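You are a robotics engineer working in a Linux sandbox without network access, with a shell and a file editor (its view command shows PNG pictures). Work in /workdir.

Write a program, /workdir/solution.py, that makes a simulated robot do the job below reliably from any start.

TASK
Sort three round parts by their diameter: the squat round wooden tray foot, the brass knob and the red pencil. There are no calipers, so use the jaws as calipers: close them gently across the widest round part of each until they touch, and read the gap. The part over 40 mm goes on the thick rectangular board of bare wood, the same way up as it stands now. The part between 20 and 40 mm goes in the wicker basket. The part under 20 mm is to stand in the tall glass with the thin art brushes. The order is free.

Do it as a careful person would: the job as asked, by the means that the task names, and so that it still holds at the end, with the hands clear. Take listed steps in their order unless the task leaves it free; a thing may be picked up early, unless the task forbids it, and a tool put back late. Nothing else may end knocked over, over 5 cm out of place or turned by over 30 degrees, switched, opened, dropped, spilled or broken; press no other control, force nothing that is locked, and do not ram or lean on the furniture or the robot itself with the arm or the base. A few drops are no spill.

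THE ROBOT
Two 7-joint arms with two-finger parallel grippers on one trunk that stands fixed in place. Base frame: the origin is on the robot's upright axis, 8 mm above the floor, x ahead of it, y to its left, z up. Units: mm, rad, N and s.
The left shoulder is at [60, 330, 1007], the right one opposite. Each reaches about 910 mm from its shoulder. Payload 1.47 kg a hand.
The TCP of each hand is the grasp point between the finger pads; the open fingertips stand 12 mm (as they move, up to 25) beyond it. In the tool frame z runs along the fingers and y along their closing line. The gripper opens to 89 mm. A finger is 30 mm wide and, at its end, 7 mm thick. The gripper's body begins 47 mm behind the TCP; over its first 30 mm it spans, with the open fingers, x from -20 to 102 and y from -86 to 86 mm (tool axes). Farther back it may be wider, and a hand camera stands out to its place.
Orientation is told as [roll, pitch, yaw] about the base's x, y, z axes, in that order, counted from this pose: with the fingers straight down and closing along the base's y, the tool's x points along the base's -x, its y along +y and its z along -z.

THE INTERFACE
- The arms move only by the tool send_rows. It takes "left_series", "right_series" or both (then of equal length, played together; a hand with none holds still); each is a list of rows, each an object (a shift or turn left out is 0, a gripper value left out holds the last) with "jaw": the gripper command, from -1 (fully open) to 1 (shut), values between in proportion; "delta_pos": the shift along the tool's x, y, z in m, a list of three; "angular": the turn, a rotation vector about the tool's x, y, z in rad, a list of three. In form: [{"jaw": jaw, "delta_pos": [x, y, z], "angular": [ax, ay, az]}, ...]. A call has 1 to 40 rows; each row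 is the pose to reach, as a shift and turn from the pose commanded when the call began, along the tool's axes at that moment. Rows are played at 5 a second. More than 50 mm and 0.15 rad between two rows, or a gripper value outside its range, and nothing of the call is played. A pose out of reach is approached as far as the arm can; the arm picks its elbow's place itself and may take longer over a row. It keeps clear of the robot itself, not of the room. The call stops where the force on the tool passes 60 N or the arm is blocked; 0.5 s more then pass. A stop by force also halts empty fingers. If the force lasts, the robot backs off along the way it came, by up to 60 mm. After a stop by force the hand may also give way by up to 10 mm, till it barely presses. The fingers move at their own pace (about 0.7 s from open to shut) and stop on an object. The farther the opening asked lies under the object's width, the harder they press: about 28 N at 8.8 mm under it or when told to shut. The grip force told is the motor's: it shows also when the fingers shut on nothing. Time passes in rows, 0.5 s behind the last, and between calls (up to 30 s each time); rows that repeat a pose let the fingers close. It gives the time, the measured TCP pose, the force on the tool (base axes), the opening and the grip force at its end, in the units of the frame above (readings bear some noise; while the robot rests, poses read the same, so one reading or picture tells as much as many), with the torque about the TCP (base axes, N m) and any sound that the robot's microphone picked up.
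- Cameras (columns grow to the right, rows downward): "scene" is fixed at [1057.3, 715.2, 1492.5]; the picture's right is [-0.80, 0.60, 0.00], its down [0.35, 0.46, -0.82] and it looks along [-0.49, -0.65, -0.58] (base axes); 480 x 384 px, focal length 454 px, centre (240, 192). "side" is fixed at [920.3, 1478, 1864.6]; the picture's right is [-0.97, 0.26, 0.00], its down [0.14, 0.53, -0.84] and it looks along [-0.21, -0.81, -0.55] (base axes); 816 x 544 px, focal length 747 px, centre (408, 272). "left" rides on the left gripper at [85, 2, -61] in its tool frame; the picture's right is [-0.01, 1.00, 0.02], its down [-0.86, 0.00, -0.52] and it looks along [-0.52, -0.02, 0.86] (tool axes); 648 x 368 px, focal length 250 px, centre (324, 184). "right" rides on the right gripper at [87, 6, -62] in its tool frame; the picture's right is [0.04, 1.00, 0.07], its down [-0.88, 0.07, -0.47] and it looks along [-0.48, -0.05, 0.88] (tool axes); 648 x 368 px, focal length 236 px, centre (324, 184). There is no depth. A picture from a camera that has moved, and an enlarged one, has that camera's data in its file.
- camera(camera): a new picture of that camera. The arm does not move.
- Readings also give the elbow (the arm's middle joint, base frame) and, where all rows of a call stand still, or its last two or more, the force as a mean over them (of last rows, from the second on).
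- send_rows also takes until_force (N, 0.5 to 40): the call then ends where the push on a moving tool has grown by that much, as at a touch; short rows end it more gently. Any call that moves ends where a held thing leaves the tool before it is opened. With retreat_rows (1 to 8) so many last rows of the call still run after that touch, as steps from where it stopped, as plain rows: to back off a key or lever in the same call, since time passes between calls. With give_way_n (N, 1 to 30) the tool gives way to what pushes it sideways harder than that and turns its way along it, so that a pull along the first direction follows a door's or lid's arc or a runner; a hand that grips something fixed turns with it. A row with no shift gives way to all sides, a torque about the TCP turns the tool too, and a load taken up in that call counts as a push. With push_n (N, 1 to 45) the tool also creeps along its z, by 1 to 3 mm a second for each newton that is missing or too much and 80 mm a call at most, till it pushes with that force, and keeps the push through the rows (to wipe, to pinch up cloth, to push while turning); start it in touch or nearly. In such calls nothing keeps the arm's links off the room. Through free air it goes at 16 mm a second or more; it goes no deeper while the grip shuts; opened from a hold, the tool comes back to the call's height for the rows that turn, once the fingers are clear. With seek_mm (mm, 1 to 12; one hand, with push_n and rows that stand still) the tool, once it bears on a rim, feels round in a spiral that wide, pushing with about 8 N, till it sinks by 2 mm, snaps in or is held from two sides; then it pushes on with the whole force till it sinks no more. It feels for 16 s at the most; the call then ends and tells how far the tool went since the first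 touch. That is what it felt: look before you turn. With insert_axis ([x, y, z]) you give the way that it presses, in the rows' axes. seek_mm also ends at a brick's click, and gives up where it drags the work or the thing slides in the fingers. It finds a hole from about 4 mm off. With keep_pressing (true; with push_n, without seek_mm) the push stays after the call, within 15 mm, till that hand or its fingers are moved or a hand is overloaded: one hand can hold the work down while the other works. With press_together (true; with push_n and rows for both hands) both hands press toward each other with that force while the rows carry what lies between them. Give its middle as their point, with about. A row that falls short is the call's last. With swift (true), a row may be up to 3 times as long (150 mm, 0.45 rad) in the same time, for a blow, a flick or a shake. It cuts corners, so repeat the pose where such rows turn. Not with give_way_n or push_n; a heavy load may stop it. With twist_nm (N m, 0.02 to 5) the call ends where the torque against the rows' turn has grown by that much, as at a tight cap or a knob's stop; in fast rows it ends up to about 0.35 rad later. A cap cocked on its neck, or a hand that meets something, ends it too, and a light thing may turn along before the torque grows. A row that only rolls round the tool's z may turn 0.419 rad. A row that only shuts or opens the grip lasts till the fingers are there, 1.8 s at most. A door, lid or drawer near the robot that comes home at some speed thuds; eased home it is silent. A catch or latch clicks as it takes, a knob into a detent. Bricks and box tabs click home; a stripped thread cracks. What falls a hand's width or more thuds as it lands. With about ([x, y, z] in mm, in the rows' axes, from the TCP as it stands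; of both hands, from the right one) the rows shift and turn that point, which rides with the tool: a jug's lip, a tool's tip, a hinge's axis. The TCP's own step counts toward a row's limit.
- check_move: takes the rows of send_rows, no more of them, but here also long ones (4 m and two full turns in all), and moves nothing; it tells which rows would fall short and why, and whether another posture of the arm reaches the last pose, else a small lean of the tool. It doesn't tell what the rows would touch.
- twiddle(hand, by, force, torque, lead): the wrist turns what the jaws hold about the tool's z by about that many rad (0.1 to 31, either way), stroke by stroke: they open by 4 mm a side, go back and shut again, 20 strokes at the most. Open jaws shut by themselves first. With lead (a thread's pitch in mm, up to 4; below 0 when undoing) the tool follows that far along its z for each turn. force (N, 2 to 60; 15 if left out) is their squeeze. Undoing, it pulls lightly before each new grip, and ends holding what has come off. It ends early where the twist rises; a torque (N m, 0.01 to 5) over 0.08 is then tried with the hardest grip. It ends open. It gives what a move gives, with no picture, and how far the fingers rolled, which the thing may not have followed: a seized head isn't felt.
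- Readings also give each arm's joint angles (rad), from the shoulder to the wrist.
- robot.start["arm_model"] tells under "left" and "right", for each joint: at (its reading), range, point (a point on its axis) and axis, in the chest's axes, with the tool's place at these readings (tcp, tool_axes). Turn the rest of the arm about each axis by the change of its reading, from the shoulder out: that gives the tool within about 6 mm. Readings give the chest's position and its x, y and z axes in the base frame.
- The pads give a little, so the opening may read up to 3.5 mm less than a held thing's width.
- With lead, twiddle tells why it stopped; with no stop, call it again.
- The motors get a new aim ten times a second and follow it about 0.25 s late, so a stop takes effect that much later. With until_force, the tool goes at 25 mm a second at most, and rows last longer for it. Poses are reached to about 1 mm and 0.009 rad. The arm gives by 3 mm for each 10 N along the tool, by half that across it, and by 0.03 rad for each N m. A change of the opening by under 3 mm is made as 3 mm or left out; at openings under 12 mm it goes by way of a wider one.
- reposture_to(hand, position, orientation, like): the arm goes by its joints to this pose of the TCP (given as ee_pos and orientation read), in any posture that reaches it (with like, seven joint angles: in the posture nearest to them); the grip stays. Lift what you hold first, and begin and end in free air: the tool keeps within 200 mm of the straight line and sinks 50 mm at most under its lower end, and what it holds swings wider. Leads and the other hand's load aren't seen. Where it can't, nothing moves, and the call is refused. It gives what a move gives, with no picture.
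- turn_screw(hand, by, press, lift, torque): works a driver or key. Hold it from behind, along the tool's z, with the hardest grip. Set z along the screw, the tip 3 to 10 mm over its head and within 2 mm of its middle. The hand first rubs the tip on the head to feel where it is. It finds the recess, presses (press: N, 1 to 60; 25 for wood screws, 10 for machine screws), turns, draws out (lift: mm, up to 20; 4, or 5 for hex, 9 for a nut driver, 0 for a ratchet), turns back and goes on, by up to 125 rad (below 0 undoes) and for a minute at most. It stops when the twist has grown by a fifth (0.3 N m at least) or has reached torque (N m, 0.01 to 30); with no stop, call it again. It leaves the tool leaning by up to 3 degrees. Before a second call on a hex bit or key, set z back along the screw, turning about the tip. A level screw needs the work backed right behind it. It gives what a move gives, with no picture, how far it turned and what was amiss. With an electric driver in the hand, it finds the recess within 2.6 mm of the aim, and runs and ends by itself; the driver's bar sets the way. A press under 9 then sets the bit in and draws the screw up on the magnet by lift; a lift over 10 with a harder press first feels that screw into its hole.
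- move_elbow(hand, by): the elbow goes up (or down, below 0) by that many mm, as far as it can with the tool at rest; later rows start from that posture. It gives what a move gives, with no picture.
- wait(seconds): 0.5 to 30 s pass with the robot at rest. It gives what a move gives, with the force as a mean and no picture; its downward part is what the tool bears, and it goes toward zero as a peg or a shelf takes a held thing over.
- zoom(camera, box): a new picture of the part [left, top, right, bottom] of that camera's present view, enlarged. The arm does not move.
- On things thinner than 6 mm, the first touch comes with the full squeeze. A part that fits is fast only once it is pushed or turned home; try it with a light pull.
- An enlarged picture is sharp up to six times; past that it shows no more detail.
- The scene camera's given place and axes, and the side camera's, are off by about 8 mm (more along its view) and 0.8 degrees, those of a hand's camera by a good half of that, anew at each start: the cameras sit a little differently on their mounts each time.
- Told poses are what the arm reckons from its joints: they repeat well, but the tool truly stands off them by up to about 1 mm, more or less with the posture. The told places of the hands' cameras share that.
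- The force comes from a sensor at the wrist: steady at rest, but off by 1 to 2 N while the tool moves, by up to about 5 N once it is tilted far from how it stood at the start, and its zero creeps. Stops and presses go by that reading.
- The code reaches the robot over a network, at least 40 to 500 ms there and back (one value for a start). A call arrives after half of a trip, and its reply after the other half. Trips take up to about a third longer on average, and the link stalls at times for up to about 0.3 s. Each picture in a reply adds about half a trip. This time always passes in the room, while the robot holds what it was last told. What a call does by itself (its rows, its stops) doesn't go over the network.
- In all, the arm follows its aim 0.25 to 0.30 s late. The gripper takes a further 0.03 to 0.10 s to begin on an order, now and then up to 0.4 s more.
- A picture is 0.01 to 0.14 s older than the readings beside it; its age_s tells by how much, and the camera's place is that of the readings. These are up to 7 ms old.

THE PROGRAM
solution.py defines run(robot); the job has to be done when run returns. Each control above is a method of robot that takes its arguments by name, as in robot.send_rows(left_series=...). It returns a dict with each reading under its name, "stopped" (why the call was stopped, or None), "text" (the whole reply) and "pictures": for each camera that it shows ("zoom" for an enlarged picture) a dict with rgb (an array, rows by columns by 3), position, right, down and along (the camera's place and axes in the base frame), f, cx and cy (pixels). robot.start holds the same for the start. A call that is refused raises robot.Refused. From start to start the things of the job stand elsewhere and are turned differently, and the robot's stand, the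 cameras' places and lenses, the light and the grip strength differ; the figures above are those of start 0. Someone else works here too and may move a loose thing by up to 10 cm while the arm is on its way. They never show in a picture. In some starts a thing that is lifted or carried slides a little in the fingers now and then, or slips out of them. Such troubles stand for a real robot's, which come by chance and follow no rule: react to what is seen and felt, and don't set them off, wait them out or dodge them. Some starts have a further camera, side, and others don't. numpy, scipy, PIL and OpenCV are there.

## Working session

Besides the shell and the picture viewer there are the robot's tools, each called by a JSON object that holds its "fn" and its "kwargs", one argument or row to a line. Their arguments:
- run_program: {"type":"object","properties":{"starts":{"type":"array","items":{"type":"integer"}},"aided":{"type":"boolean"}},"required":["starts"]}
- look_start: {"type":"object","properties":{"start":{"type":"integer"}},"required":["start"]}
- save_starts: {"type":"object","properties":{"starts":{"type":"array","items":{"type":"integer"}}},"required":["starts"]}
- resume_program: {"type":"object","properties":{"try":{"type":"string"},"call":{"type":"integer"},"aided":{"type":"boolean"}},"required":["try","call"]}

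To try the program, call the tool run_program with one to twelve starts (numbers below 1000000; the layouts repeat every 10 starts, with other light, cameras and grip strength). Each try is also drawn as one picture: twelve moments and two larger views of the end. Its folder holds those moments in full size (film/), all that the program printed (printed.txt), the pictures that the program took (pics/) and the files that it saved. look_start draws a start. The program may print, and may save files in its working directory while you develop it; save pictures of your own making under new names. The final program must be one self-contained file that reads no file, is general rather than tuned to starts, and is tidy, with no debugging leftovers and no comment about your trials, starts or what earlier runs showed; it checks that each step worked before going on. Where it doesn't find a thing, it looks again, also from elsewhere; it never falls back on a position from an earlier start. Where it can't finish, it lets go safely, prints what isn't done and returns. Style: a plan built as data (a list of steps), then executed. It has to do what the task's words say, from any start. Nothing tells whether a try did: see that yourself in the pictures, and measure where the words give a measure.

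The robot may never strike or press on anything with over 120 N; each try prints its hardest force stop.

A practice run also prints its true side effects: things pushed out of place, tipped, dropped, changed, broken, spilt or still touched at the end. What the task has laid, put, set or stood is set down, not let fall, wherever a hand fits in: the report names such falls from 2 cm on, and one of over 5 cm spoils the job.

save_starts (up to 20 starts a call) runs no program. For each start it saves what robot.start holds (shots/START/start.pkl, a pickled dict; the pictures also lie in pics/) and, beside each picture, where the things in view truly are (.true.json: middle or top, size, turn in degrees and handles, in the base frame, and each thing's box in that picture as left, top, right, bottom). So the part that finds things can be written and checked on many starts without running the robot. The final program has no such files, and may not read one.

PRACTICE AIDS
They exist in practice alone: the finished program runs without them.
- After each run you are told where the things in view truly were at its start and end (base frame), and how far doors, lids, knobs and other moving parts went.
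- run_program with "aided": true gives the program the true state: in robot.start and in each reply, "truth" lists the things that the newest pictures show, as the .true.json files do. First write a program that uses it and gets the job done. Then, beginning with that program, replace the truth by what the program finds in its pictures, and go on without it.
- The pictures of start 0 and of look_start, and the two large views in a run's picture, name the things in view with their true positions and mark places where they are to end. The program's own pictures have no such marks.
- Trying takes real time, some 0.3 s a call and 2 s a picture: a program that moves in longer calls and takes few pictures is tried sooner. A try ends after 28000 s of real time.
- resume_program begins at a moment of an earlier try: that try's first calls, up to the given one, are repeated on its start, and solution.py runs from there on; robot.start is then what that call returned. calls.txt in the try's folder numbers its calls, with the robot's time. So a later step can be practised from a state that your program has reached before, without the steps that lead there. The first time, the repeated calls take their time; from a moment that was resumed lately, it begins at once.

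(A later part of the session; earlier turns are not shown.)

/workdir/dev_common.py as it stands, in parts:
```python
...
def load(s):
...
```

```bash
cd /workdir; python3 -c "
import pickle,cv2,numpy as np
P=pickle.load(open('runs/003_start4/survey.pkl','rb'))
Q=pickle.load(open('runs/003_start0/survey.pkl','rb'))
ims=[v['rgb'] for v in P['views'][2:]]+[v['rgb'] for v in Q['zooms'].values()]+[P['zooms']['tall glass']['rgb']]
M=np.vstack([np.hstack(ims[i:i+3]) for i in range(0,12,3)])
cv2.imwrite('v/a.png',cv2.resize(M,None,fx=.8,fy=.8,interpolation=cv2.INTER_AREA)[...,::-1])
"; sed -i '/print(/d' solution.py; cp solution.py collect1.py
```

```text
(no output)
```

View /workdir/v/a.png

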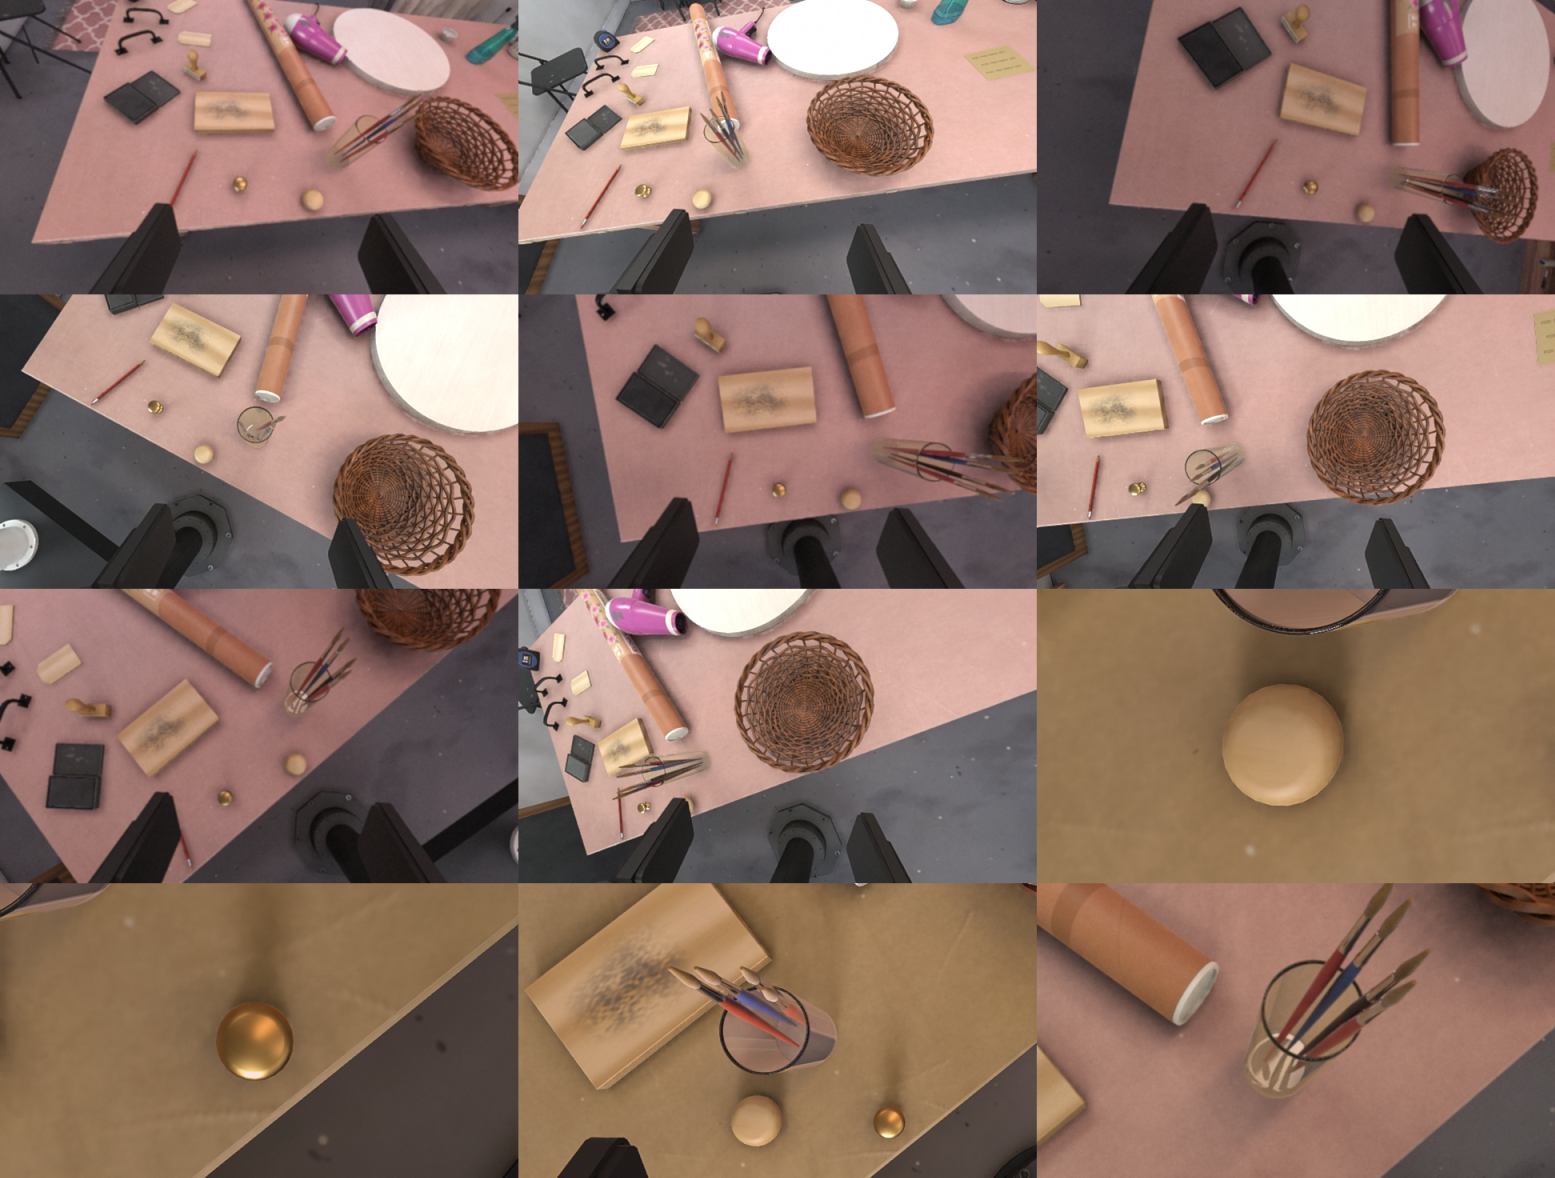

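{"fn": "run_program", "kwargs": {
  "starts": [1,2,3,5,6,7,8,9,10,11,12,13],
  "aided": true
}}

```text
start 1: the program ran to its end; ended at 24 s after 17 calls; force stops 0; side effects: none; picture: runs/004_start1/film.png
truly, at the start (base frame, mm): wooden tray foot middle [552.0, 27.0, 810.0], turned -101.0 degrees; sample board middle [799.0, 21.0, 806.0], turned -96.0 degrees; spare drawer knob middle [577.0, 86.0, 811.0], turned -139.0 degrees; wicker basket middle [611.0, -417.0, 846.0], turned -88.0 degrees; pencil middle [706.0, 141.0, 801.0], turned -85.0 degrees; tall glass middle [602.0, -166.0, 876.0], turned 145.0 degrees; art brush middle [580.0, -171.0, 930.0], turned -165.0 degrees; art brush middle [581.0, -159.0, 930.0], turned 163.0 degrees; art brush middle [591.0, -186.0, 930.0], turned -116.0 degrees; art brush middle [604.0, -186.0, 928.0], turned -121.0 degrees
truly, at the end (base frame, mm): wooden tray foot middle [552.0, 27.0, 810.0], turned -101.0 degrees; sample board middle [799.0, 21.0, 806.0], turned -96.0 degrees; spare drawer knob middle [577.0, 86.0, 811.0], turned -139.0 degrees; wicker basket middle [611.0, -417.0, 846.0], turned -88.0 degrees; pencil middle [706.0, 141.0, 801.0], turned -85.0 degrees; tall glass middle [602.0, -166.0, 876.0], turned 145.0 degrees; art brush middle [591.0, -186.0, 930.0], turned -116.0 degrees; art brush middle [604.0, -186.0, 928.0], turned -121.0 degrees; art brush middle [580.0, -171.0, 930.0], turned -165.0 degrees; art brush middle [581.0, -159.0, 930.0], turned 163.0 degrees; tube cap middle [722.0, -207.0, 828.0], turned 97.0 degrees

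start 2: the program ran to its end; ended at 20 s after 17 calls; force stops 0; side effects: none; picture: runs/004_start2/film.png
truly, at the start (base frame, mm): wooden tray foot middle [516.0, -83.0, 804.0], turned -105.0 degrees; sample board middle [762.0, 69.0, 800.0], turned -94.0 degrees; spare drawer knob middle [523.0, 74.0, 805.0], turned -40.0 degrees; wicker basket middle [580.0, -378.0, 838.0], turned -82.0 degrees; pencil middle [725.0, 226.0, 795.0], turned -1.0 degrees; tall glass middle [642.0, 107.0, 871.0], turned -68.0 degrees; art brush middle [651.0, 126.0, 924.0], turned 26.0 degrees; art brush middle [662.0, 119.0, 926.0], turned 30.0 degrees; art brush middle [656.0, 90.0, 926.0], turned -50.0 degrees
truly, at the end (base frame, mm): wooden tray foot middle [516.0, -83.0, 804.0], turned -105.0 degrees; sample board middle [762.0, 69.0, 800.0], turned -94.0 degrees; spare drawer knob middle [523.0, 74.0, 805.0], turned -40.0 degrees; wicker basket middle [580.0, -378.0, 838.0], turned -82.0 degrees; pencil middle [725.0, 226.0, 795.0], turned -1.0 degrees; tall glass middle [642.0, 107.0, 871.0], turned -68.0 degrees; art brush middle [656.0, 90.0, 926.0], turned -50.0 degrees; art brush middle [651.0, 126.0, 924.0], turned 26.0 degrees; art brush middle [664.0, 100.0, 926.0], turned -18.0 degrees; art brush middle [662.0, 119.0, 926.0], turned 30.0 degrees; tube cap middle [692.0, -161.0, 822.0], turned 99.0 degrees

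start 3: the program ran to its end; ended at 18 s after 17 calls; force stops 0; side effects: none; picture: runs/004_start3/film.png
truly, at the start (base frame, mm): wooden tray foot middle [558.0, 94.0, 797.0], turned 29.0 degrees; sample board middle [780.0, 102.0, 793.0], turned -89.0 degrees; spare drawer knob middle [642.0, 29.0, 798.0], turned -165.0 degrees; wicker basket middle [677.0, -346.0, 827.0], turned 87.0 degrees; pencil middle [539.0, 326.0, 788.0], turned 109.0 degrees; tall glass middle [659.0, 145.0, 860.0], turned -43.0 degrees; art brush middle [659.0, 165.0, 910.0], turned 51.0 degrees; art brush middle [672.0, 163.0, 912.0], turned 55.0 degrees; art brush middle [678.0, 136.0, 912.0], turned -24.0 degrees; art brush middle [681.0, 148.0, 912.0], turned 8.0 degrees
truly, at the end (base frame, mm): wooden tray foot middle [558.0, 94.0, 797.0], turned 29.0 degrees; sample board middle [780.0, 102.0, 793.0], turned -89.0 degrees; spare drawer knob middle [642.0, 29.0, 798.0], turned -165.0 degrees; wicker basket middle [677.0, -346.0, 827.0], turned 87.0 degrees; pencil middle [539.0, 326.0, 788.0], turned 109.0 degrees; tall glass middle [659.0, 145.0, 860.0], turned -43.0 degrees; art brush middle [678.0, 136.0, 912.0], turned -24.0 degrees; art brush middle [659.0, 165.0, 910.0], turned 51.0 degrees; art brush middle [672.0, 163.0, 912.0], turned 55.0 degrees; art brush middle [681.0, 148.0, 912.0], turned 8.0 degrees; tube cap middle [730.0, -134.0, 815.0], turned 104.0 degrees

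start 5: the program ran to its end; ended at 18 s after 17 calls; force stops 0; side effects: none; picture: runs/004_start5/film.png
truly, at the start (base frame, mm): wooden tray foot middle [526.0, 41.0, 802.0], turned 6.0 degrees; sample board middle [774.0, 79.0, 798.0], turned -91.0 degrees; spare drawer knob middle [531.0, 141.0, 802.0], turned -166.0 degrees; wicker basket middle [660.0, -320.0, 833.0], turned -91.0 degrees; pencil middle [606.0, 303.0, 793.0], turned 26.0 degrees; tall glass middle [555.0, -105.0, 864.0], turned 174.0 degrees; art brush middle [534.0, -109.0, 915.0], turned -168.0 degrees; art brush middle [539.0, -120.0, 915.0], turned -136.0 degrees; art brush middle [556.0, -127.0, 915.0], turned -88.0 degrees; art brush middle [567.0, -121.0, 913.0], turned -91.0 degrees
truly, at the end (base frame, mm): wooden tray foot middle [526.0, 41.0, 802.0], turned 6.0 degrees; sample board middle [774.0, 79.0, 798.0], turned -91.0 degrees; spare drawer knob middle [531.0, 141.0, 802.0], turned -166.0 degrees; wicker basket middle [660.0, -320.0, 833.0], turned -91.0 degrees; pencil middle [606.0, 303.0, 793.0], turned 26.0 degrees; tall glass middle [555.0, -105.0, 864.0], turned 174.0 degrees; art brush middle [534.0, -109.0, 915.0], turned -168.0 degrees; art brush middle [539.0, -120.0, 915.0], turned -136.0 degrees; art brush middle [567.0, -121.0, 913.0], turned -91.0 degrees; art brush middle [556.0, -127.0, 915.0], turned -88.0 degrees; tube cap middle [717.0, -155.0, 820.0], turned 102.0 degrees

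start 6: the program ran to its end; ended at 21 s after 17 calls; force stops 0; side effects: none; picture: runs/004_start6/film.png
truly, at the start (base frame, mm): wooden tray foot middle [595.0, 184.0, 800.0], turned 168.0 degrees; sample board middle [828.0, 89.0, 796.0], turned -96.0 degrees; spare drawer knob middle [676.0, 88.0, 800.0], turned 67.0 degrees; wicker basket middle [642.0, -465.0, 836.0], turned 2.0 degrees; pencil middle [758.0, 355.0, 791.0], turned -168.0 degrees; tall glass middle [577.0, 56.0, 865.0], turned -96.0 degrees; art brush middle [581.0, 34.0, 918.0], turned -78.0 degrees; art brush middle [592.0, 39.0, 918.0], turned -46.0 degrees; art brush middle [593.0, 68.0, 916.0], turned -2.0 degrees; art brush middle [600.0, 56.0, 918.0], turned 2.0 degrees
truly, at the end (base frame, mm): wooden tray foot middle [595.0, 184.0, 800.0], turned 168.0 degrees; sample board middle [828.0, 89.0, 796.0], turned -96.0 degrees; spare drawer knob middle [676.0, 88.0, 800.0], turned 67.0 degrees; wicker basket middle [642.0, -465.0, 836.0], turned 2.0 degrees; pencil middle [758.0, 355.0, 791.0], turned -168.0 degrees; tall glass middle [577.0, 56.0, 865.0], turned -96.0 degrees; art brush middle [600.0, 56.0, 918.0], turned 2.0 degrees; art brush middle [593.0, 68.0, 916.0], turned -2.0 degrees; art brush middle [592.0, 39.0, 918.0], turned -46.0 degrees; art brush middle [581.0, 34.0, 918.0], turned -78.0 degrees

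start 7: the program ran to its end; ended at 17 s after 17 calls; force stops 0; side effects: none; picture: runs/004_start7/film.png
truly, at the start (base frame, mm): wooden tray foot middle [615.0, 125.0, 793.0], turned -170.0 degrees; sample board middle [761.0, 177.0, 789.0], turned -89.0 degrees; spare drawer knob middle [524.0, 196.0, 795.0], turned -98.0 degrees; wicker basket middle [672.0, -302.0, 823.0], turned -174.0 degrees; pencil middle [659.0, 300.0, 784.0], turned 82.0 degrees; tall glass middle [651.0, -8.0, 857.0], turned 74.0 degrees; art brush middle [629.0, -4.0, 909.0], turned 171.0 degrees; art brush middle [633.0, -17.0, 907.0], turned 168.0 degrees; art brush middle [639.0, 11.0, 909.0], turned 124.0 degrees; art brush middle [651.0, 14.0, 909.0], turned 92.0 degrees
truly, at the end (base frame, mm): wooden tray foot middle [615.0, 125.0, 793.0], turned -170.0 degrees; sample board middle [761.0, 177.0, 789.0], turned -89.0 degrees; spare drawer knob middle [524.0, 196.0, 795.0], turned -98.0 degrees; wicker basket middle [672.0, -302.0, 823.0], turned -174.0 degrees; pencil middle [659.0, 300.0, 784.0], turned 82.0 degrees; tall glass middle [651.0, -8.0, 857.0], turned 74.0 degrees; art brush middle [639.0, 11.0, 909.0], turned 124.0 degrees; art brush middle [651.0, 14.0, 909.0], turned 92.0 degrees; art brush middle [629.0, -4.0, 909.0], turned 171.0 degrees; art brush middle [633.0, -17.0, 907.0], turned 168.0 degrees; tube cap middle [712.0, -58.0, 811.0], turned 104.0 degrees

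start 8: the program ran to its end; ended at 20 s after 17 calls; force stops 0; side effects: none; picture: runs/004_start8/film.png
truly, at the start (base frame, mm): wooden tray foot middle [656.0, 49.0, 796.0], turned 103.0 degrees; sample board middle [795.0, 235.0, 792.0], turned 83.0 degrees; spare drawer knob middle [569.0, 182.0, 796.0], turned -57.0 degrees; wicker basket middle [727.0, -367.0, 827.0], turned 91.0 degrees; pencil middle [615.0, 253.0, 787.0], turned -11.0 degrees; tall glass middle [579.0, -40.0, 863.0], turned 70.0 degrees; art brush middle [556.0, -35.0, 918.0], turned 168.0 degrees; art brush middle [560.0, -48.0, 917.0], turned 164.0 degrees; art brush middle [567.0, -20.0, 918.0], turned 121.0 degrees; art brush middle [580.0, -17.0, 919.0], turned 89.0 degrees
truly, at the end (base frame, mm): wooden tray foot middle [656.0, 49.0, 796.0], turned 103.0 degrees; sample board middle [795.0, 235.0, 792.0], turned 83.0 degrees; spare drawer knob middle [569.0, 182.0, 796.0], turned -57.0 degrees; wicker basket middle [727.0, -367.0, 827.0], turned 91.0 degrees; pencil middle [615.0, 253.0, 787.0], turned -11.0 degrees; tall glass middle [579.0, -40.0, 863.0], turned 70.0 degrees; art brush middle [580.0, -17.0, 919.0], turned 89.0 degrees; art brush middle [567.0, -20.0, 918.0], turned 121.0 degrees; art brush middle [556.0, -35.0, 918.0], turned 168.0 degrees; art brush middle [560.0, -48.0, 917.0], turned 164.0 degrees; tube cap middle [757.0, -85.0, 814.0], turned 103.0 degrees

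start 9: the program ran to its end; ended at 21 s after 17 calls; force stops 0; side effects: none; picture: runs/004_start9/film.png
truly, at the start (base frame, mm): wooden tray foot middle [736.0, 50.0, 798.0], turned -84.0 degrees; sample board middle [838.0, 36.0, 794.0], turned -97.0 degrees; spare drawer knob middle [669.0, 143.0, 799.0], turned -151.0 degrees; wicker basket middle [634.0, -461.0, 830.0], turned -21.0 degrees; pencil middle [688.0, 265.0, 789.0], turned 0.0 degrees; tall glass middle [692.0, -97.0, 865.0], turned -161.0 degrees; art brush middle [674.0, -110.0, 920.0], turned -143.0 degrees; art brush middle [684.0, -118.0, 920.0], turned -111.0 degrees; art brush middle [703.0, -118.0, 920.0], turned -64.0 degrees; art brush middle [711.0, -107.0, 918.0], turned -67.0 degrees
truly, at the end (base frame, mm): wooden tray foot middle [736.0, 50.0, 798.0], turned -84.0 degrees; sample board middle [838.0, 36.0, 794.0], turned -97.0 degrees; spare drawer knob middle [669.0, 143.0, 799.0], turned -151.0 degrees; wicker basket middle [634.0, -461.0, 830.0], turned -21.0 degrees; pencil middle [688.0, 265.0, 789.0], turned 0.0 degrees; tall glass middle [692.0, -97.0, 865.0], turned -161.0 degrees; art brush middle [674.0, -110.0, 920.0], turned -143.0 degrees; art brush middle [684.0, -118.0, 920.0], turned -111.0 degrees; art brush middle [711.0, -107.0, 918.0], turned -67.0 degrees; art brush middle [703.0, -118.0, 920.0], turned -64.0 degrees; tube cap middle [757.0, -191.0, 816.0], turned 96.0 degrees

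start 10: the program ran to its end; ended at 17 s after 17 calls; force stops 0; side effects: none; picture: runs/004_start10/film.png
truly, at the start (base frame, mm): wooden tray foot middle [629.0, 223.0, 795.0], turned -133.0 degrees; sample board middle [802.0, 234.0, 791.0], turned -86.0 degrees; spare drawer knob middle [560.0, 122.0, 796.0], turned -33.0 degrees; wicker basket middle [708.0, -203.0, 830.0], turned -176.0 degrees; pencil middle [547.0, 388.0, 786.0], turned 94.0 degrees; tall glass middle [669.0, 144.0, 853.0], turned -107.0 degrees; art brush middle [669.0, 124.0, 902.0], turned -89.0 degrees; art brush middle [680.0, 127.0, 902.0], turned -57.0 degrees; art brush middle [686.0, 152.0, 900.0], turned -13.0 degrees; art brush middle [690.0, 140.0, 902.0], turned -10.0 degrees
truly, at the end (base frame, mm): wooden tray foot middle [629.0, 223.0, 795.0], turned -133.0 degrees; sample board middle [802.0, 234.0, 791.0], turned -86.0 degrees; spare drawer knob middle [560.0, 122.0, 796.0], turned -33.0 degrees; wicker basket middle [708.0, -203.0, 830.0], turned -176.0 degrees; pencil middle [547.0, 388.0, 786.0], turned 94.0 degrees; tall glass middle [669.0, 144.0, 853.0], turned -107.0 degrees; art brush middle [669.0, 124.0, 902.0], turned -89.0 degrees; art brush middle [680.0, 127.0, 902.0], turned -57.0 degrees; art brush middle [690.0, 140.0, 902.0], turned -10.0 degrees; art brush middle [686.0, 152.0, 900.0], turned -13.0 degrees; tube cap middle [766.0, -4.0, 813.0], turned 107.0 degrees

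start 11: the program ran to its end; ended at 22 s after 17 calls; force stops 0; side effects: none; picture: runs/004_start11/film.png
truly, at the start (base frame, mm): wooden tray foot middle [552.0, 27.0, 810.0], turned -101.0 degrees; sample board middle [799.0, 21.0, 806.0], turned -96.0 degrees; spare drawer knob middle [577.0, 86.0, 811.0], turned -139.0 degrees; wicker basket middle [611.0, -417.0, 846.0], turned -88.0 degrees; pencil middle [706.0, 141.0, 801.0], turned -85.0 degrees; tall glass middle [602.0, -166.0, 876.0], turned 145.0 degrees; art brush middle [580.0, -171.0, 930.0], turned -165.0 degrees; art brush middle [581.0, -159.0, 930.0], turned 163.0 degrees; art brush middle [591.0, -186.0, 930.0], turned -116.0 degrees; art brush middle [604.0, -186.0, 928.0], turned -121.0 degrees
truly, at the end (base frame, mm): wooden tray foot middle [552.0, 27.0, 810.0], turned -101.0 degrees; sample board middle [799.0, 21.0, 806.0], turned -96.0 degrees; spare drawer knob middle [577.0, 86.0, 811.0], turned -139.0 degrees; wicker basket middle [611.0, -417.0, 846.0], turned -88.0 degrees; pencil middle [706.0, 141.0, 801.0], turned -85.0 degrees; tall glass middle [602.0, -166.0, 876.0], turned 145.0 degrees; art brush middle [591.0, -186.0, 930.0], turned -116.0 degrees; art brush middle [604.0, -186.0, 928.0], turned -121.0 degrees; art brush middle [580.0, -171.0, 930.0], turned -165.0 degrees; art brush middle [581.0, -159.0, 930.0], turned 163.0 degrees; tube cap middle [722.0, -207.0, 828.0], turned 97.0 degrees

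start 12: the program ran to its end; ended at 20 s after 17 calls; force stops 0; side effects: none; picture: runs/004_start12/film.png
truly, at the start (base frame, mm): wooden tray foot middle [516.0, -83.0, 804.0], turned -105.0 degrees; sample board middle [762.0, 69.0, 800.0], turned -94.0 degrees; spare drawer knob middle [523.0, 74.0, 805.0], turned -40.0 degrees; wicker basket middle [580.0, -378.0, 838.0], turned -82.0 degrees; pencil middle [725.0, 226.0, 795.0], turned -1.0 degrees; tall glass middle [642.0, 107.0, 871.0], turned -68.0 degrees
truly, at the end (base frame, mm): wooden tray foot middle [516.0, -83.0, 804.0], turned -105.0 degrees; sample board middle [762.0, 69.0, 800.0], turned -94.0 degrees; spare drawer knob middle [523.0, 74.0, 805.0], turned -40.0 degrees; wicker basket middle [580.0, -378.0, 838.0], turned -82.0 degrees; pencil middle [725.0, 226.0, 795.0], turned -1.0 degrees; tall glass middle [642.0, 107.0, 871.0], turned -68.0 degrees; art brush middle [656.0, 90.0, 926.0], turned -50.0 degrees; art brush middle [651.0, 126.0, 924.0], turned 26.0 degrees; art brush middle [664.0, 100.0, 926.0], turned -18.0 degrees; art brush middle [662.0, 119.0, 926.0], turned 30.0 degrees; tube cap middle [692.0, -161.0, 822.0], turned 99.0 degrees

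start 13: the program ran to its end; ended at 16 s after 17 calls; force stops 0; side effects: none; picture: runs/004_start13/film.png
truly, at the start (base frame, mm): wooden tray foot middle [558.0, 94.0, 797.0], turned 29.0 degrees; sample board middle [780.0, 102.0, 793.0], turned -89.0 degrees; spare drawer knob middle [642.0, 29.0, 798.0], turned -165.0 degrees; wicker basket middle [677.0, -346.0, 827.0], turned 87.0 degrees; pencil middle [539.0, 326.0, 788.0], turned 109.0 degrees; tall glass middle [659.0, 145.0, 860.0], turned -43.0 degrees
truly, at the end (base frame, mm): wooden tray foot middle [558.0, 94.0, 797.0], turned 29.0 degrees; sample board middle [780.0, 102.0, 793.0], turned -89.0 degrees; spare drawer knob middle [642.0, 29.0, 798.0], turned -165.0 degrees; wicker basket middle [677.0, -346.0, 827.0], turned 87.0 degrees; pencil middle [539.0, 326.0, 788.0], turned 109.0 degrees; tall glass middle [659.0, 145.0, 860.0], turned -43.0 degrees; art brush middle [678.0, 136.0, 912.0], turned -24.0 degrees; art brush middle [659.0, 165.0, 910.0], turned 51.0 degrees; art brush middle [672.0, 163.0, 912.0], turned 55.0 degrees; art brush middle [681.0, 148.0, 912.0], turned 8.0 degrees; tube cap middle [730.0, -134.0, 815.0], turned 104.0 degrees
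```

{"fn": "run_program", "kwargs": {
  "starts": [14,15,16,17,18,19,20,22,25,28],
  "aided": true
}}

```text
start 14: the program ran to its end; ended at 20 s after 17 calls; force stops 0; side effects: none; picture: runs/005_start14/film.png
truly, at the start (base frame, mm): wooden tray foot middle [543.0, 33.0, 809.0], turned 151.0 degrees; sample board middle [768.0, 221.0, 805.0], turned -84.0 degrees; spare drawer knob middle [570.0, 199.0, 809.0], turned 160.0 degrees; wicker basket middle [695.0, -365.0, 842.0], turned -48.0 degrees; pencil middle [566.0, 325.0, 800.0], turned -14.0 degrees; tall glass middle [652.0, -47.0, 871.0], turned -180.0 degrees; art brush middle [632.0, -54.0, 923.0], turned -161.0 degrees; art brush middle [638.0, -64.0, 923.0], turned -130.0 degrees; art brush middle [655.0, -69.0, 923.0], turned -83.0 degrees; art brush middle [666.0, -62.0, 921.0], turned -86.0 degrees
truly, at the end (base frame, mm): wooden tray foot middle [543.0, 33.0, 809.0], turned 151.0 degrees; sample board middle [768.0, 221.0, 805.0], turned -84.0 degrees; spare drawer knob middle [570.0, 199.0, 809.0], turned 160.0 degrees; wicker basket middle [695.0, -365.0, 842.0], turned -48.0 degrees; pencil middle [566.0, 325.0, 800.0], turned -14.0 degrees; tall glass middle [652.0, -47.0, 871.0], turned -180.0 degrees; art brush middle [632.0, -54.0, 923.0], turned -161.0 degrees; art brush middle [638.0, -64.0, 923.0], turned -130.0 degrees; art brush middle [655.0, -69.0, 923.0], turned -83.0 degrees; art brush middle [666.0, -62.0, 921.0], turned -86.0 degrees; tube cap middle [739.0, -18.0, 827.0], turned 109.0 degrees

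start 15: the program ran to its end; ended at 16 s after 17 calls; force stops 0; side effects: none; picture: runs/005_start15/film.png
truly, at the start (base frame, mm): wooden tray foot middle [526.0, 41.0, 802.0], turned 6.0 degrees; sample board middle [774.0, 79.0, 798.0], turned -91.0 degrees; spare drawer knob middle [531.0, 141.0, 802.0], turned -166.0 degrees; wicker basket middle [660.0, -320.0, 833.0], turned -91.0 degrees; pencil middle [606.0, 303.0, 793.0], turned 26.0 degrees; tall glass middle [555.0, -105.0, 864.0], turned 174.0 degrees; art brush middle [534.0, -109.0, 915.0], turned -168.0 degrees; art brush middle [539.0, -120.0, 915.0], turned -136.0 degrees; art brush middle [556.0, -127.0, 915.0], turned -88.0 degrees; art brush middle [567.0, -121.0, 913.0], turned -91.0 degrees
truly, at the end (base frame, mm): wooden tray foot middle [526.0, 41.0, 802.0], turned 6.0 degrees; sample board middle [774.0, 79.0, 798.0], turned -91.0 degrees; spare drawer knob middle [531.0, 141.0, 802.0], turned -166.0 degrees; wicker basket middle [660.0, -320.0, 833.0], turned -91.0 degrees; pencil middle [606.0, 303.0, 793.0], turned 26.0 degrees; tall glass middle [555.0, -105.0, 864.0], turned 174.0 degrees; art brush middle [534.0, -109.0, 915.0], turned -168.0 degrees; art brush middle [539.0, -120.0, 915.0], turned -136.0 degrees; art brush middle [567.0, -121.0, 913.0], turned -91.0 degrees; art brush middle [556.0, -127.0, 915.0], turned -88.0 degrees; tube cap middle [717.0, -155.0, 820.0], turned 102.0 degrees

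start 16: the program ran to its end; ended at 17 s after 17 calls; force stops 0; side effects: none; picture: runs/005_start16/film.png
truly, at the start (base frame, mm): wooden tray foot middle [595.0, 184.0, 800.0], turned 168.0 degrees; sample board middle [828.0, 89.0, 796.0], turned -96.0 degrees; spare drawer knob middle [676.0, 88.0, 800.0], turned 67.0 degrees; wicker basket middle [642.0, -465.0, 836.0], turned 2.0 degrees; pencil middle [758.0, 355.0, 791.0], turned -168.0 degrees; tall glass middle [577.0, 56.0, 865.0], turned -96.0 degrees; art brush middle [581.0, 34.0, 918.0], turned -78.0 degrees; art brush middle [593.0, 68.0, 916.0], turned -2.0 degrees; art brush middle [592.0, 39.0, 918.0], turned -46.0 degrees; art brush middle [600.0, 56.0, 918.0], turned 2.0 degrees
truly, at the end (base frame, mm): wooden tray foot middle [595.0, 184.0, 800.0], turned 168.0 degrees; sample board middle [828.0, 89.0, 796.0], turned -96.0 degrees; spare drawer knob middle [676.0, 88.0, 800.0], turned 67.0 degrees; wicker basket middle [642.0, -465.0, 836.0], turned 2.0 degrees; pencil middle [758.0, 355.0, 791.0], turned -168.0 degrees; tall glass middle [577.0, 56.0, 865.0], turned -96.0 degrees; art brush middle [593.0, 68.0, 916.0], turned -2.0 degrees; art brush middle [600.0, 56.0, 918.0], turned 2.0 degrees; art brush middle [592.0, 39.0, 918.0], turned -46.0 degrees; art brush middle [581.0, 34.0, 918.0], turned -78.0 degrees; tube cap middle [749.0, -138.0, 818.0], turned 97.0 degrees

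start 17: the program ran to its end; ended at 18 s after 17 calls; force stops 0; side effects: none; picture: runs/005_start17/film.png
truly, at the start (base frame, mm): wooden tray foot middle [615.0, 125.0, 793.0], turned -170.0 degrees; sample board middle [761.0, 177.0, 789.0], turned -89.0 degrees; spare drawer knob middle [524.0, 196.0, 795.0], turned -98.0 degrees; wicker basket middle [672.0, -302.0, 823.0], turned -174.0 degrees; pencil middle [659.0, 300.0, 784.0], turned 82.0 degrees; tall glass middle [651.0, -8.0, 857.0], turned 74.0 degrees; art brush middle [629.0, -4.0, 909.0], turned 171.0 degrees; art brush middle [633.0, -17.0, 907.0], turned 168.0 degrees; art brush middle [639.0, 11.0, 909.0], turned 124.0 degrees; art brush middle [651.0, 14.0, 909.0], turned 93.0 degrees
truly, at the end (base frame, mm): wooden tray foot middle [615.0, 125.0, 793.0], turned -170.0 degrees; sample board middle [761.0, 177.0, 789.0], turned -89.0 degrees; spare drawer knob middle [524.0, 196.0, 795.0], turned -98.0 degrees; wicker basket middle [672.0, -302.0, 823.0], turned -174.0 degrees; pencil middle [659.0, 300.0, 784.0], turned 82.0 degrees; tall glass middle [651.0, -8.0, 857.0], turned 74.0 degrees; art brush middle [639.0, 11.0, 909.0], turned 124.0 degrees; art brush middle [651.0, 14.0, 909.0], turned 93.0 degrees; art brush middle [629.0, -4.0, 909.0], turned 171.0 degrees; art brush middle [633.0, -17.0, 907.0], turned 168.0 degrees; tube cap middle [712.0, -58.0, 811.0], turned 104.0 degrees

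start 18: the program ran to its end; ended at 22 s after 17 calls; force stops 0; side effects: none; picture: runs/005_start18/film.png
truly, at the start (base frame, mm): wooden tray foot middle [656.0, 49.0, 796.0], turned 103.0 degrees; sample board middle [795.0, 235.0, 792.0], turned 83.0 degrees; spare drawer knob middle [569.0, 182.0, 796.0], turned -57.0 degrees; wicker basket middle [727.0, -367.0, 827.0], turned 91.0 degrees; pencil middle [615.0, 253.0, 787.0], turned -11.0 degrees; tall glass middle [579.0, -40.0, 863.0], turned 70.0 degrees; art brush middle [556.0, -35.0, 918.0], turned 168.0 degrees; art brush middle [560.0, -48.0, 917.0], turned 164.0 degrees; art brush middle [567.0, -20.0, 918.0], turned 121.0 degrees; art brush middle [580.0, -17.0, 919.0], turned 89.0 degrees
truly, at the end (base frame, mm): wooden tray foot middle [656.0, 49.0, 796.0], turned 103.0 degrees; sample board middle [795.0, 235.0, 792.0], turned 83.0 degrees; spare drawer knob middle [569.0, 182.0, 796.0], turned -57.0 degrees; wicker basket middle [727.0, -367.0, 827.0], turned 91.0 degrees; pencil middle [615.0, 253.0, 787.0], turned -11.0 degrees; tall glass middle [579.0, -40.0, 863.0], turned 70.0 degrees; art brush middle [580.0, -17.0, 919.0], turned 89.0 degrees; art brush middle [567.0, -20.0, 918.0], turned 121.0 degrees; art brush middle [556.0, -35.0, 918.0], turned 168.0 degrees; art brush middle [560.0, -48.0, 917.0], turned 164.0 degrees; tube cap middle [757.0, -85.0, 814.0], turned 103.0 degrees

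start 19: the program ran to its end; ended at 18 s after 17 calls; force stops 0; side effects: none; picture: runs/005_start19/film.png
truly, at the start (base frame, mm): wooden tray foot middle [736.0, 50.0, 798.0], turned -84.0 degrees; sample board middle [838.0, 36.0, 794.0], turned -97.0 degrees; spare drawer knob middle [669.0, 143.0, 799.0], turned -151.0 degrees; wicker basket middle [634.0, -461.0, 830.0], turned -21.0 degrees; pencil middle [688.0, 265.0, 789.0], turned 0.0 degrees; tall glass middle [692.0, -97.0, 865.0], turned -161.0 degrees; art brush middle [674.0, -110.0, 920.0], turned -143.0 degrees; art brush middle [684.0, -118.0, 920.0], turned -111.0 degrees; art brush middle [703.0, -118.0, 920.0], turned -64.0 degrees; art brush middle [711.0, -107.0, 918.0], turned -67.0 degrees
truly, at the end (base frame, mm): wooden tray foot middle [736.0, 50.0, 798.0], turned -84.0 degrees; sample board middle [838.0, 36.0, 794.0], turned -97.0 degrees; spare drawer knob middle [669.0, 143.0, 799.0], turned -151.0 degrees; wicker basket middle [634.0, -461.0, 830.0], turned -21.0 degrees; pencil middle [688.0, 265.0, 789.0], turned 0.0 degrees; tall glass middle [692.0, -97.0, 865.0], turned -161.0 degrees; art brush middle [674.0, -110.0, 920.0], turned -143.0 degrees; art brush middle [684.0, -118.0, 920.0], turned -111.0 degrees; art brush middle [711.0, -107.0, 918.0], turned -67.0 degrees; art brush middle [703.0, -118.0, 920.0], turned -64.0 degrees; tube cap middle [757.0, -191.0, 816.0], turned 96.0 degrees

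start 20: the program ran to its end; ended at 23 s after 17 calls; force stops 0; side effects: none; picture: runs/005_start20/film.png
truly, at the start (base frame, mm): wooden tray foot middle [629.0, 223.0, 795.0], turned -133.0 degrees; sample board middle [802.0, 234.0, 791.0], turned -86.0 degrees; spare drawer knob middle [560.0, 122.0, 796.0], turned -33.0 degrees; wicker basket middle [708.0, -203.0, 830.0], turned -176.0 degrees; pencil middle [547.0, 388.0, 786.0], turned 94.0 degrees; tall glass middle [669.0, 144.0, 853.0], turned -107.0 degrees; art brush middle [669.0, 124.0, 902.0], turned -89.0 degrees
truly, at the end (base frame, mm): wooden tray foot middle [629.0, 223.0, 795.0], turned -133.0 degrees; sample board middle [802.0, 234.0, 791.0], turned -86.0 degrees; spare drawer knob middle [560.0, 122.0, 796.0], turned -33.0 degrees; wicker basket middle [708.0, -203.0, 830.0], turned -176.0 degrees; pencil middle [547.0, 388.0, 786.0], turned 94.0 degrees; tall glass middle [669.0, 144.0, 853.0], turned -107.0 degrees; art brush middle [669.0, 124.0, 902.0], turned -89.0 degrees; art brush middle [680.0, 127.0, 902.0], turned -57.0 degrees; art brush middle [690.0, 140.0, 902.0], turned -10.0 degrees; art brush middle [686.0, 152.0, 900.0], turned -13.0 degrees; tube cap middle [766.0, -4.0, 813.0], turned 107.0 degrees

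start 22: the program ran to its end; ended at 22 s after 17 calls; force stops 0; side effects: none; picture: runs/005_start22/film.png
truly, at the start (base frame, mm): wooden tray foot middle [516.0, -83.0, 804.0], turned -105.0 degrees; sample board middle [762.0, 69.0, 800.0], turned -94.0 degrees; spare drawer knob middle [523.0, 74.0, 805.0], turned -40.0 degrees; wicker basket middle [580.0, -378.0, 838.0], turned -82.0 degrees; pencil middle [725.0, 226.0, 795.0], turned -1.0 degrees; tall glass middle [642.0, 107.0, 871.0], turned -68.0 degrees; art brush middle [651.0, 126.0, 924.0], turned 26.0 degrees; art brush middle [662.0, 119.0, 926.0], turned 30.0 degrees
truly, at the end (base frame, mm): wooden tray foot middle [516.0, -83.0, 804.0], turned -105.0 degrees; sample board middle [762.0, 69.0, 800.0], turned -94.0 degrees; spare drawer knob middle [523.0, 74.0, 805.0], turned -40.0 degrees; wicker basket middle [580.0, -378.0, 838.0], turned -82.0 degrees; pencil middle [725.0, 226.0, 795.0], turned -1.0 degrees; tall glass middle [642.0, 107.0, 871.0], turned -68.0 degrees; art brush middle [656.0, 90.0, 926.0], turned -50.0 degrees; art brush middle [664.0, 100.0, 926.0], turned -18.0 degrees; art brush middle [651.0, 126.0, 924.0], turned 26.0 degrees; art brush middle [662.0, 119.0, 926.0], turned 30.0 degrees; tube cap middle [692.0, -161.0, 822.0], turned 99.0 degrees

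start 25: the program ran to its end; ended at 20 s after 17 calls; force stops 0; side effects: none; picture: runs/005_start25/film.png
truly, at the start (base frame, mm): wooden tray foot middle [526.0, 41.0, 802.0], turned 6.0 degrees; sample board middle [774.0, 79.0, 798.0], turned -91.0 degrees; spare drawer knob middle [531.0, 141.0, 802.0], turned -166.0 degrees; wicker basket middle [660.0, -320.0, 833.0], turned -91.0 degrees; pencil middle [606.0, 303.0, 793.0], turned 26.0 degrees; tall glass middle [555.0, -105.0, 864.0], turned 174.0 degrees; art brush middle [534.0, -109.0, 915.0], turned -168.0 degrees; art brush middle [539.0, -120.0, 915.0], turned -136.0 degrees; art brush middle [556.0, -127.0, 915.0], turned -88.0 degrees; art brush middle [567.0, -121.0, 913.0], turned -91.0 degrees
truly, at the end (base frame, mm): wooden tray foot middle [526.0, 41.0, 802.0], turned 6.0 degrees; sample board middle [774.0, 79.0, 798.0], turned -91.0 degrees; spare drawer knob middle [531.0, 141.0, 802.0], turned -166.0 degrees; wicker basket middle [660.0, -320.0, 833.0], turned -91.0 degrees; pencil middle [606.0, 303.0, 793.0], turned 26.0 degrees; tall glass middle [555.0, -105.0, 864.0], turned 174.0 degrees; art brush middle [534.0, -109.0, 915.0], turned -168.0 degrees; art brush middle [539.0, -120.0, 915.0], turned -136.0 degrees; art brush middle [567.0, -121.0, 913.0], turned -91.0 degrees; art brush middle [556.0, -127.0, 915.0], turned -88.0 degrees; tube cap middle [717.0, -155.0, 820.0], turned 102.0 degrees

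start 28: the program ran to its end; ended at 19 s after 17 calls; force stops 0; side effects: none; picture: runs/005_start28/film.png
truly, at the start (base frame, mm): wooden tray foot middle [656.0, 49.0, 796.0], turned 103.0 degrees; sample board middle [795.0, 235.0, 792.0], turned 83.0 degrees; spare drawer knob middle [569.0, 182.0, 796.0], turned -57.0 degrees; wicker basket middle [727.0, -367.0, 827.0], turned 91.0 degrees; pencil middle [615.0, 253.0, 787.0], turned -11.0 degrees; tall glass middle [579.0, -40.0, 863.0], turned 70.0 degrees; art brush middle [556.0, -35.0, 918.0], turned 168.0 degrees; art brush middle [560.0, -48.0, 917.0], turned 164.0 degrees; art brush middle [567.0, -20.0, 918.0], turned 121.0 degrees; art brush middle [580.0, -17.0, 919.0], turned 89.0 degrees
truly, at the end (base frame, mm): wooden tray foot middle [656.0, 49.0, 796.0], turned 103.0 degrees; sample board middle [795.0, 235.0, 792.0], turned 83.0 degrees; spare drawer knob middle [569.0, 182.0, 796.0], turned -57.0 degrees; wicker basket middle [727.0, -367.0, 827.0], turned 91.0 degrees; pencil middle [615.0, 253.0, 787.0], turned -11.0 degrees; tall glass middle [579.0, -40.0, 863.0], turned 70.0 degrees; art brush middle [580.0, -17.0, 919.0], turned 89.0 degrees; art brush middle [567.0, -20.0, 918.0], turned 121.0 degrees; art brush middle [556.0, -35.0, 918.0], turned 168.0 degrees; art brush middle [560.0, -48.0, 917.0], turned 164.0 degrees; tube cap middle [757.0, -85.0, 814.0], turned 103.0 degrees
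```

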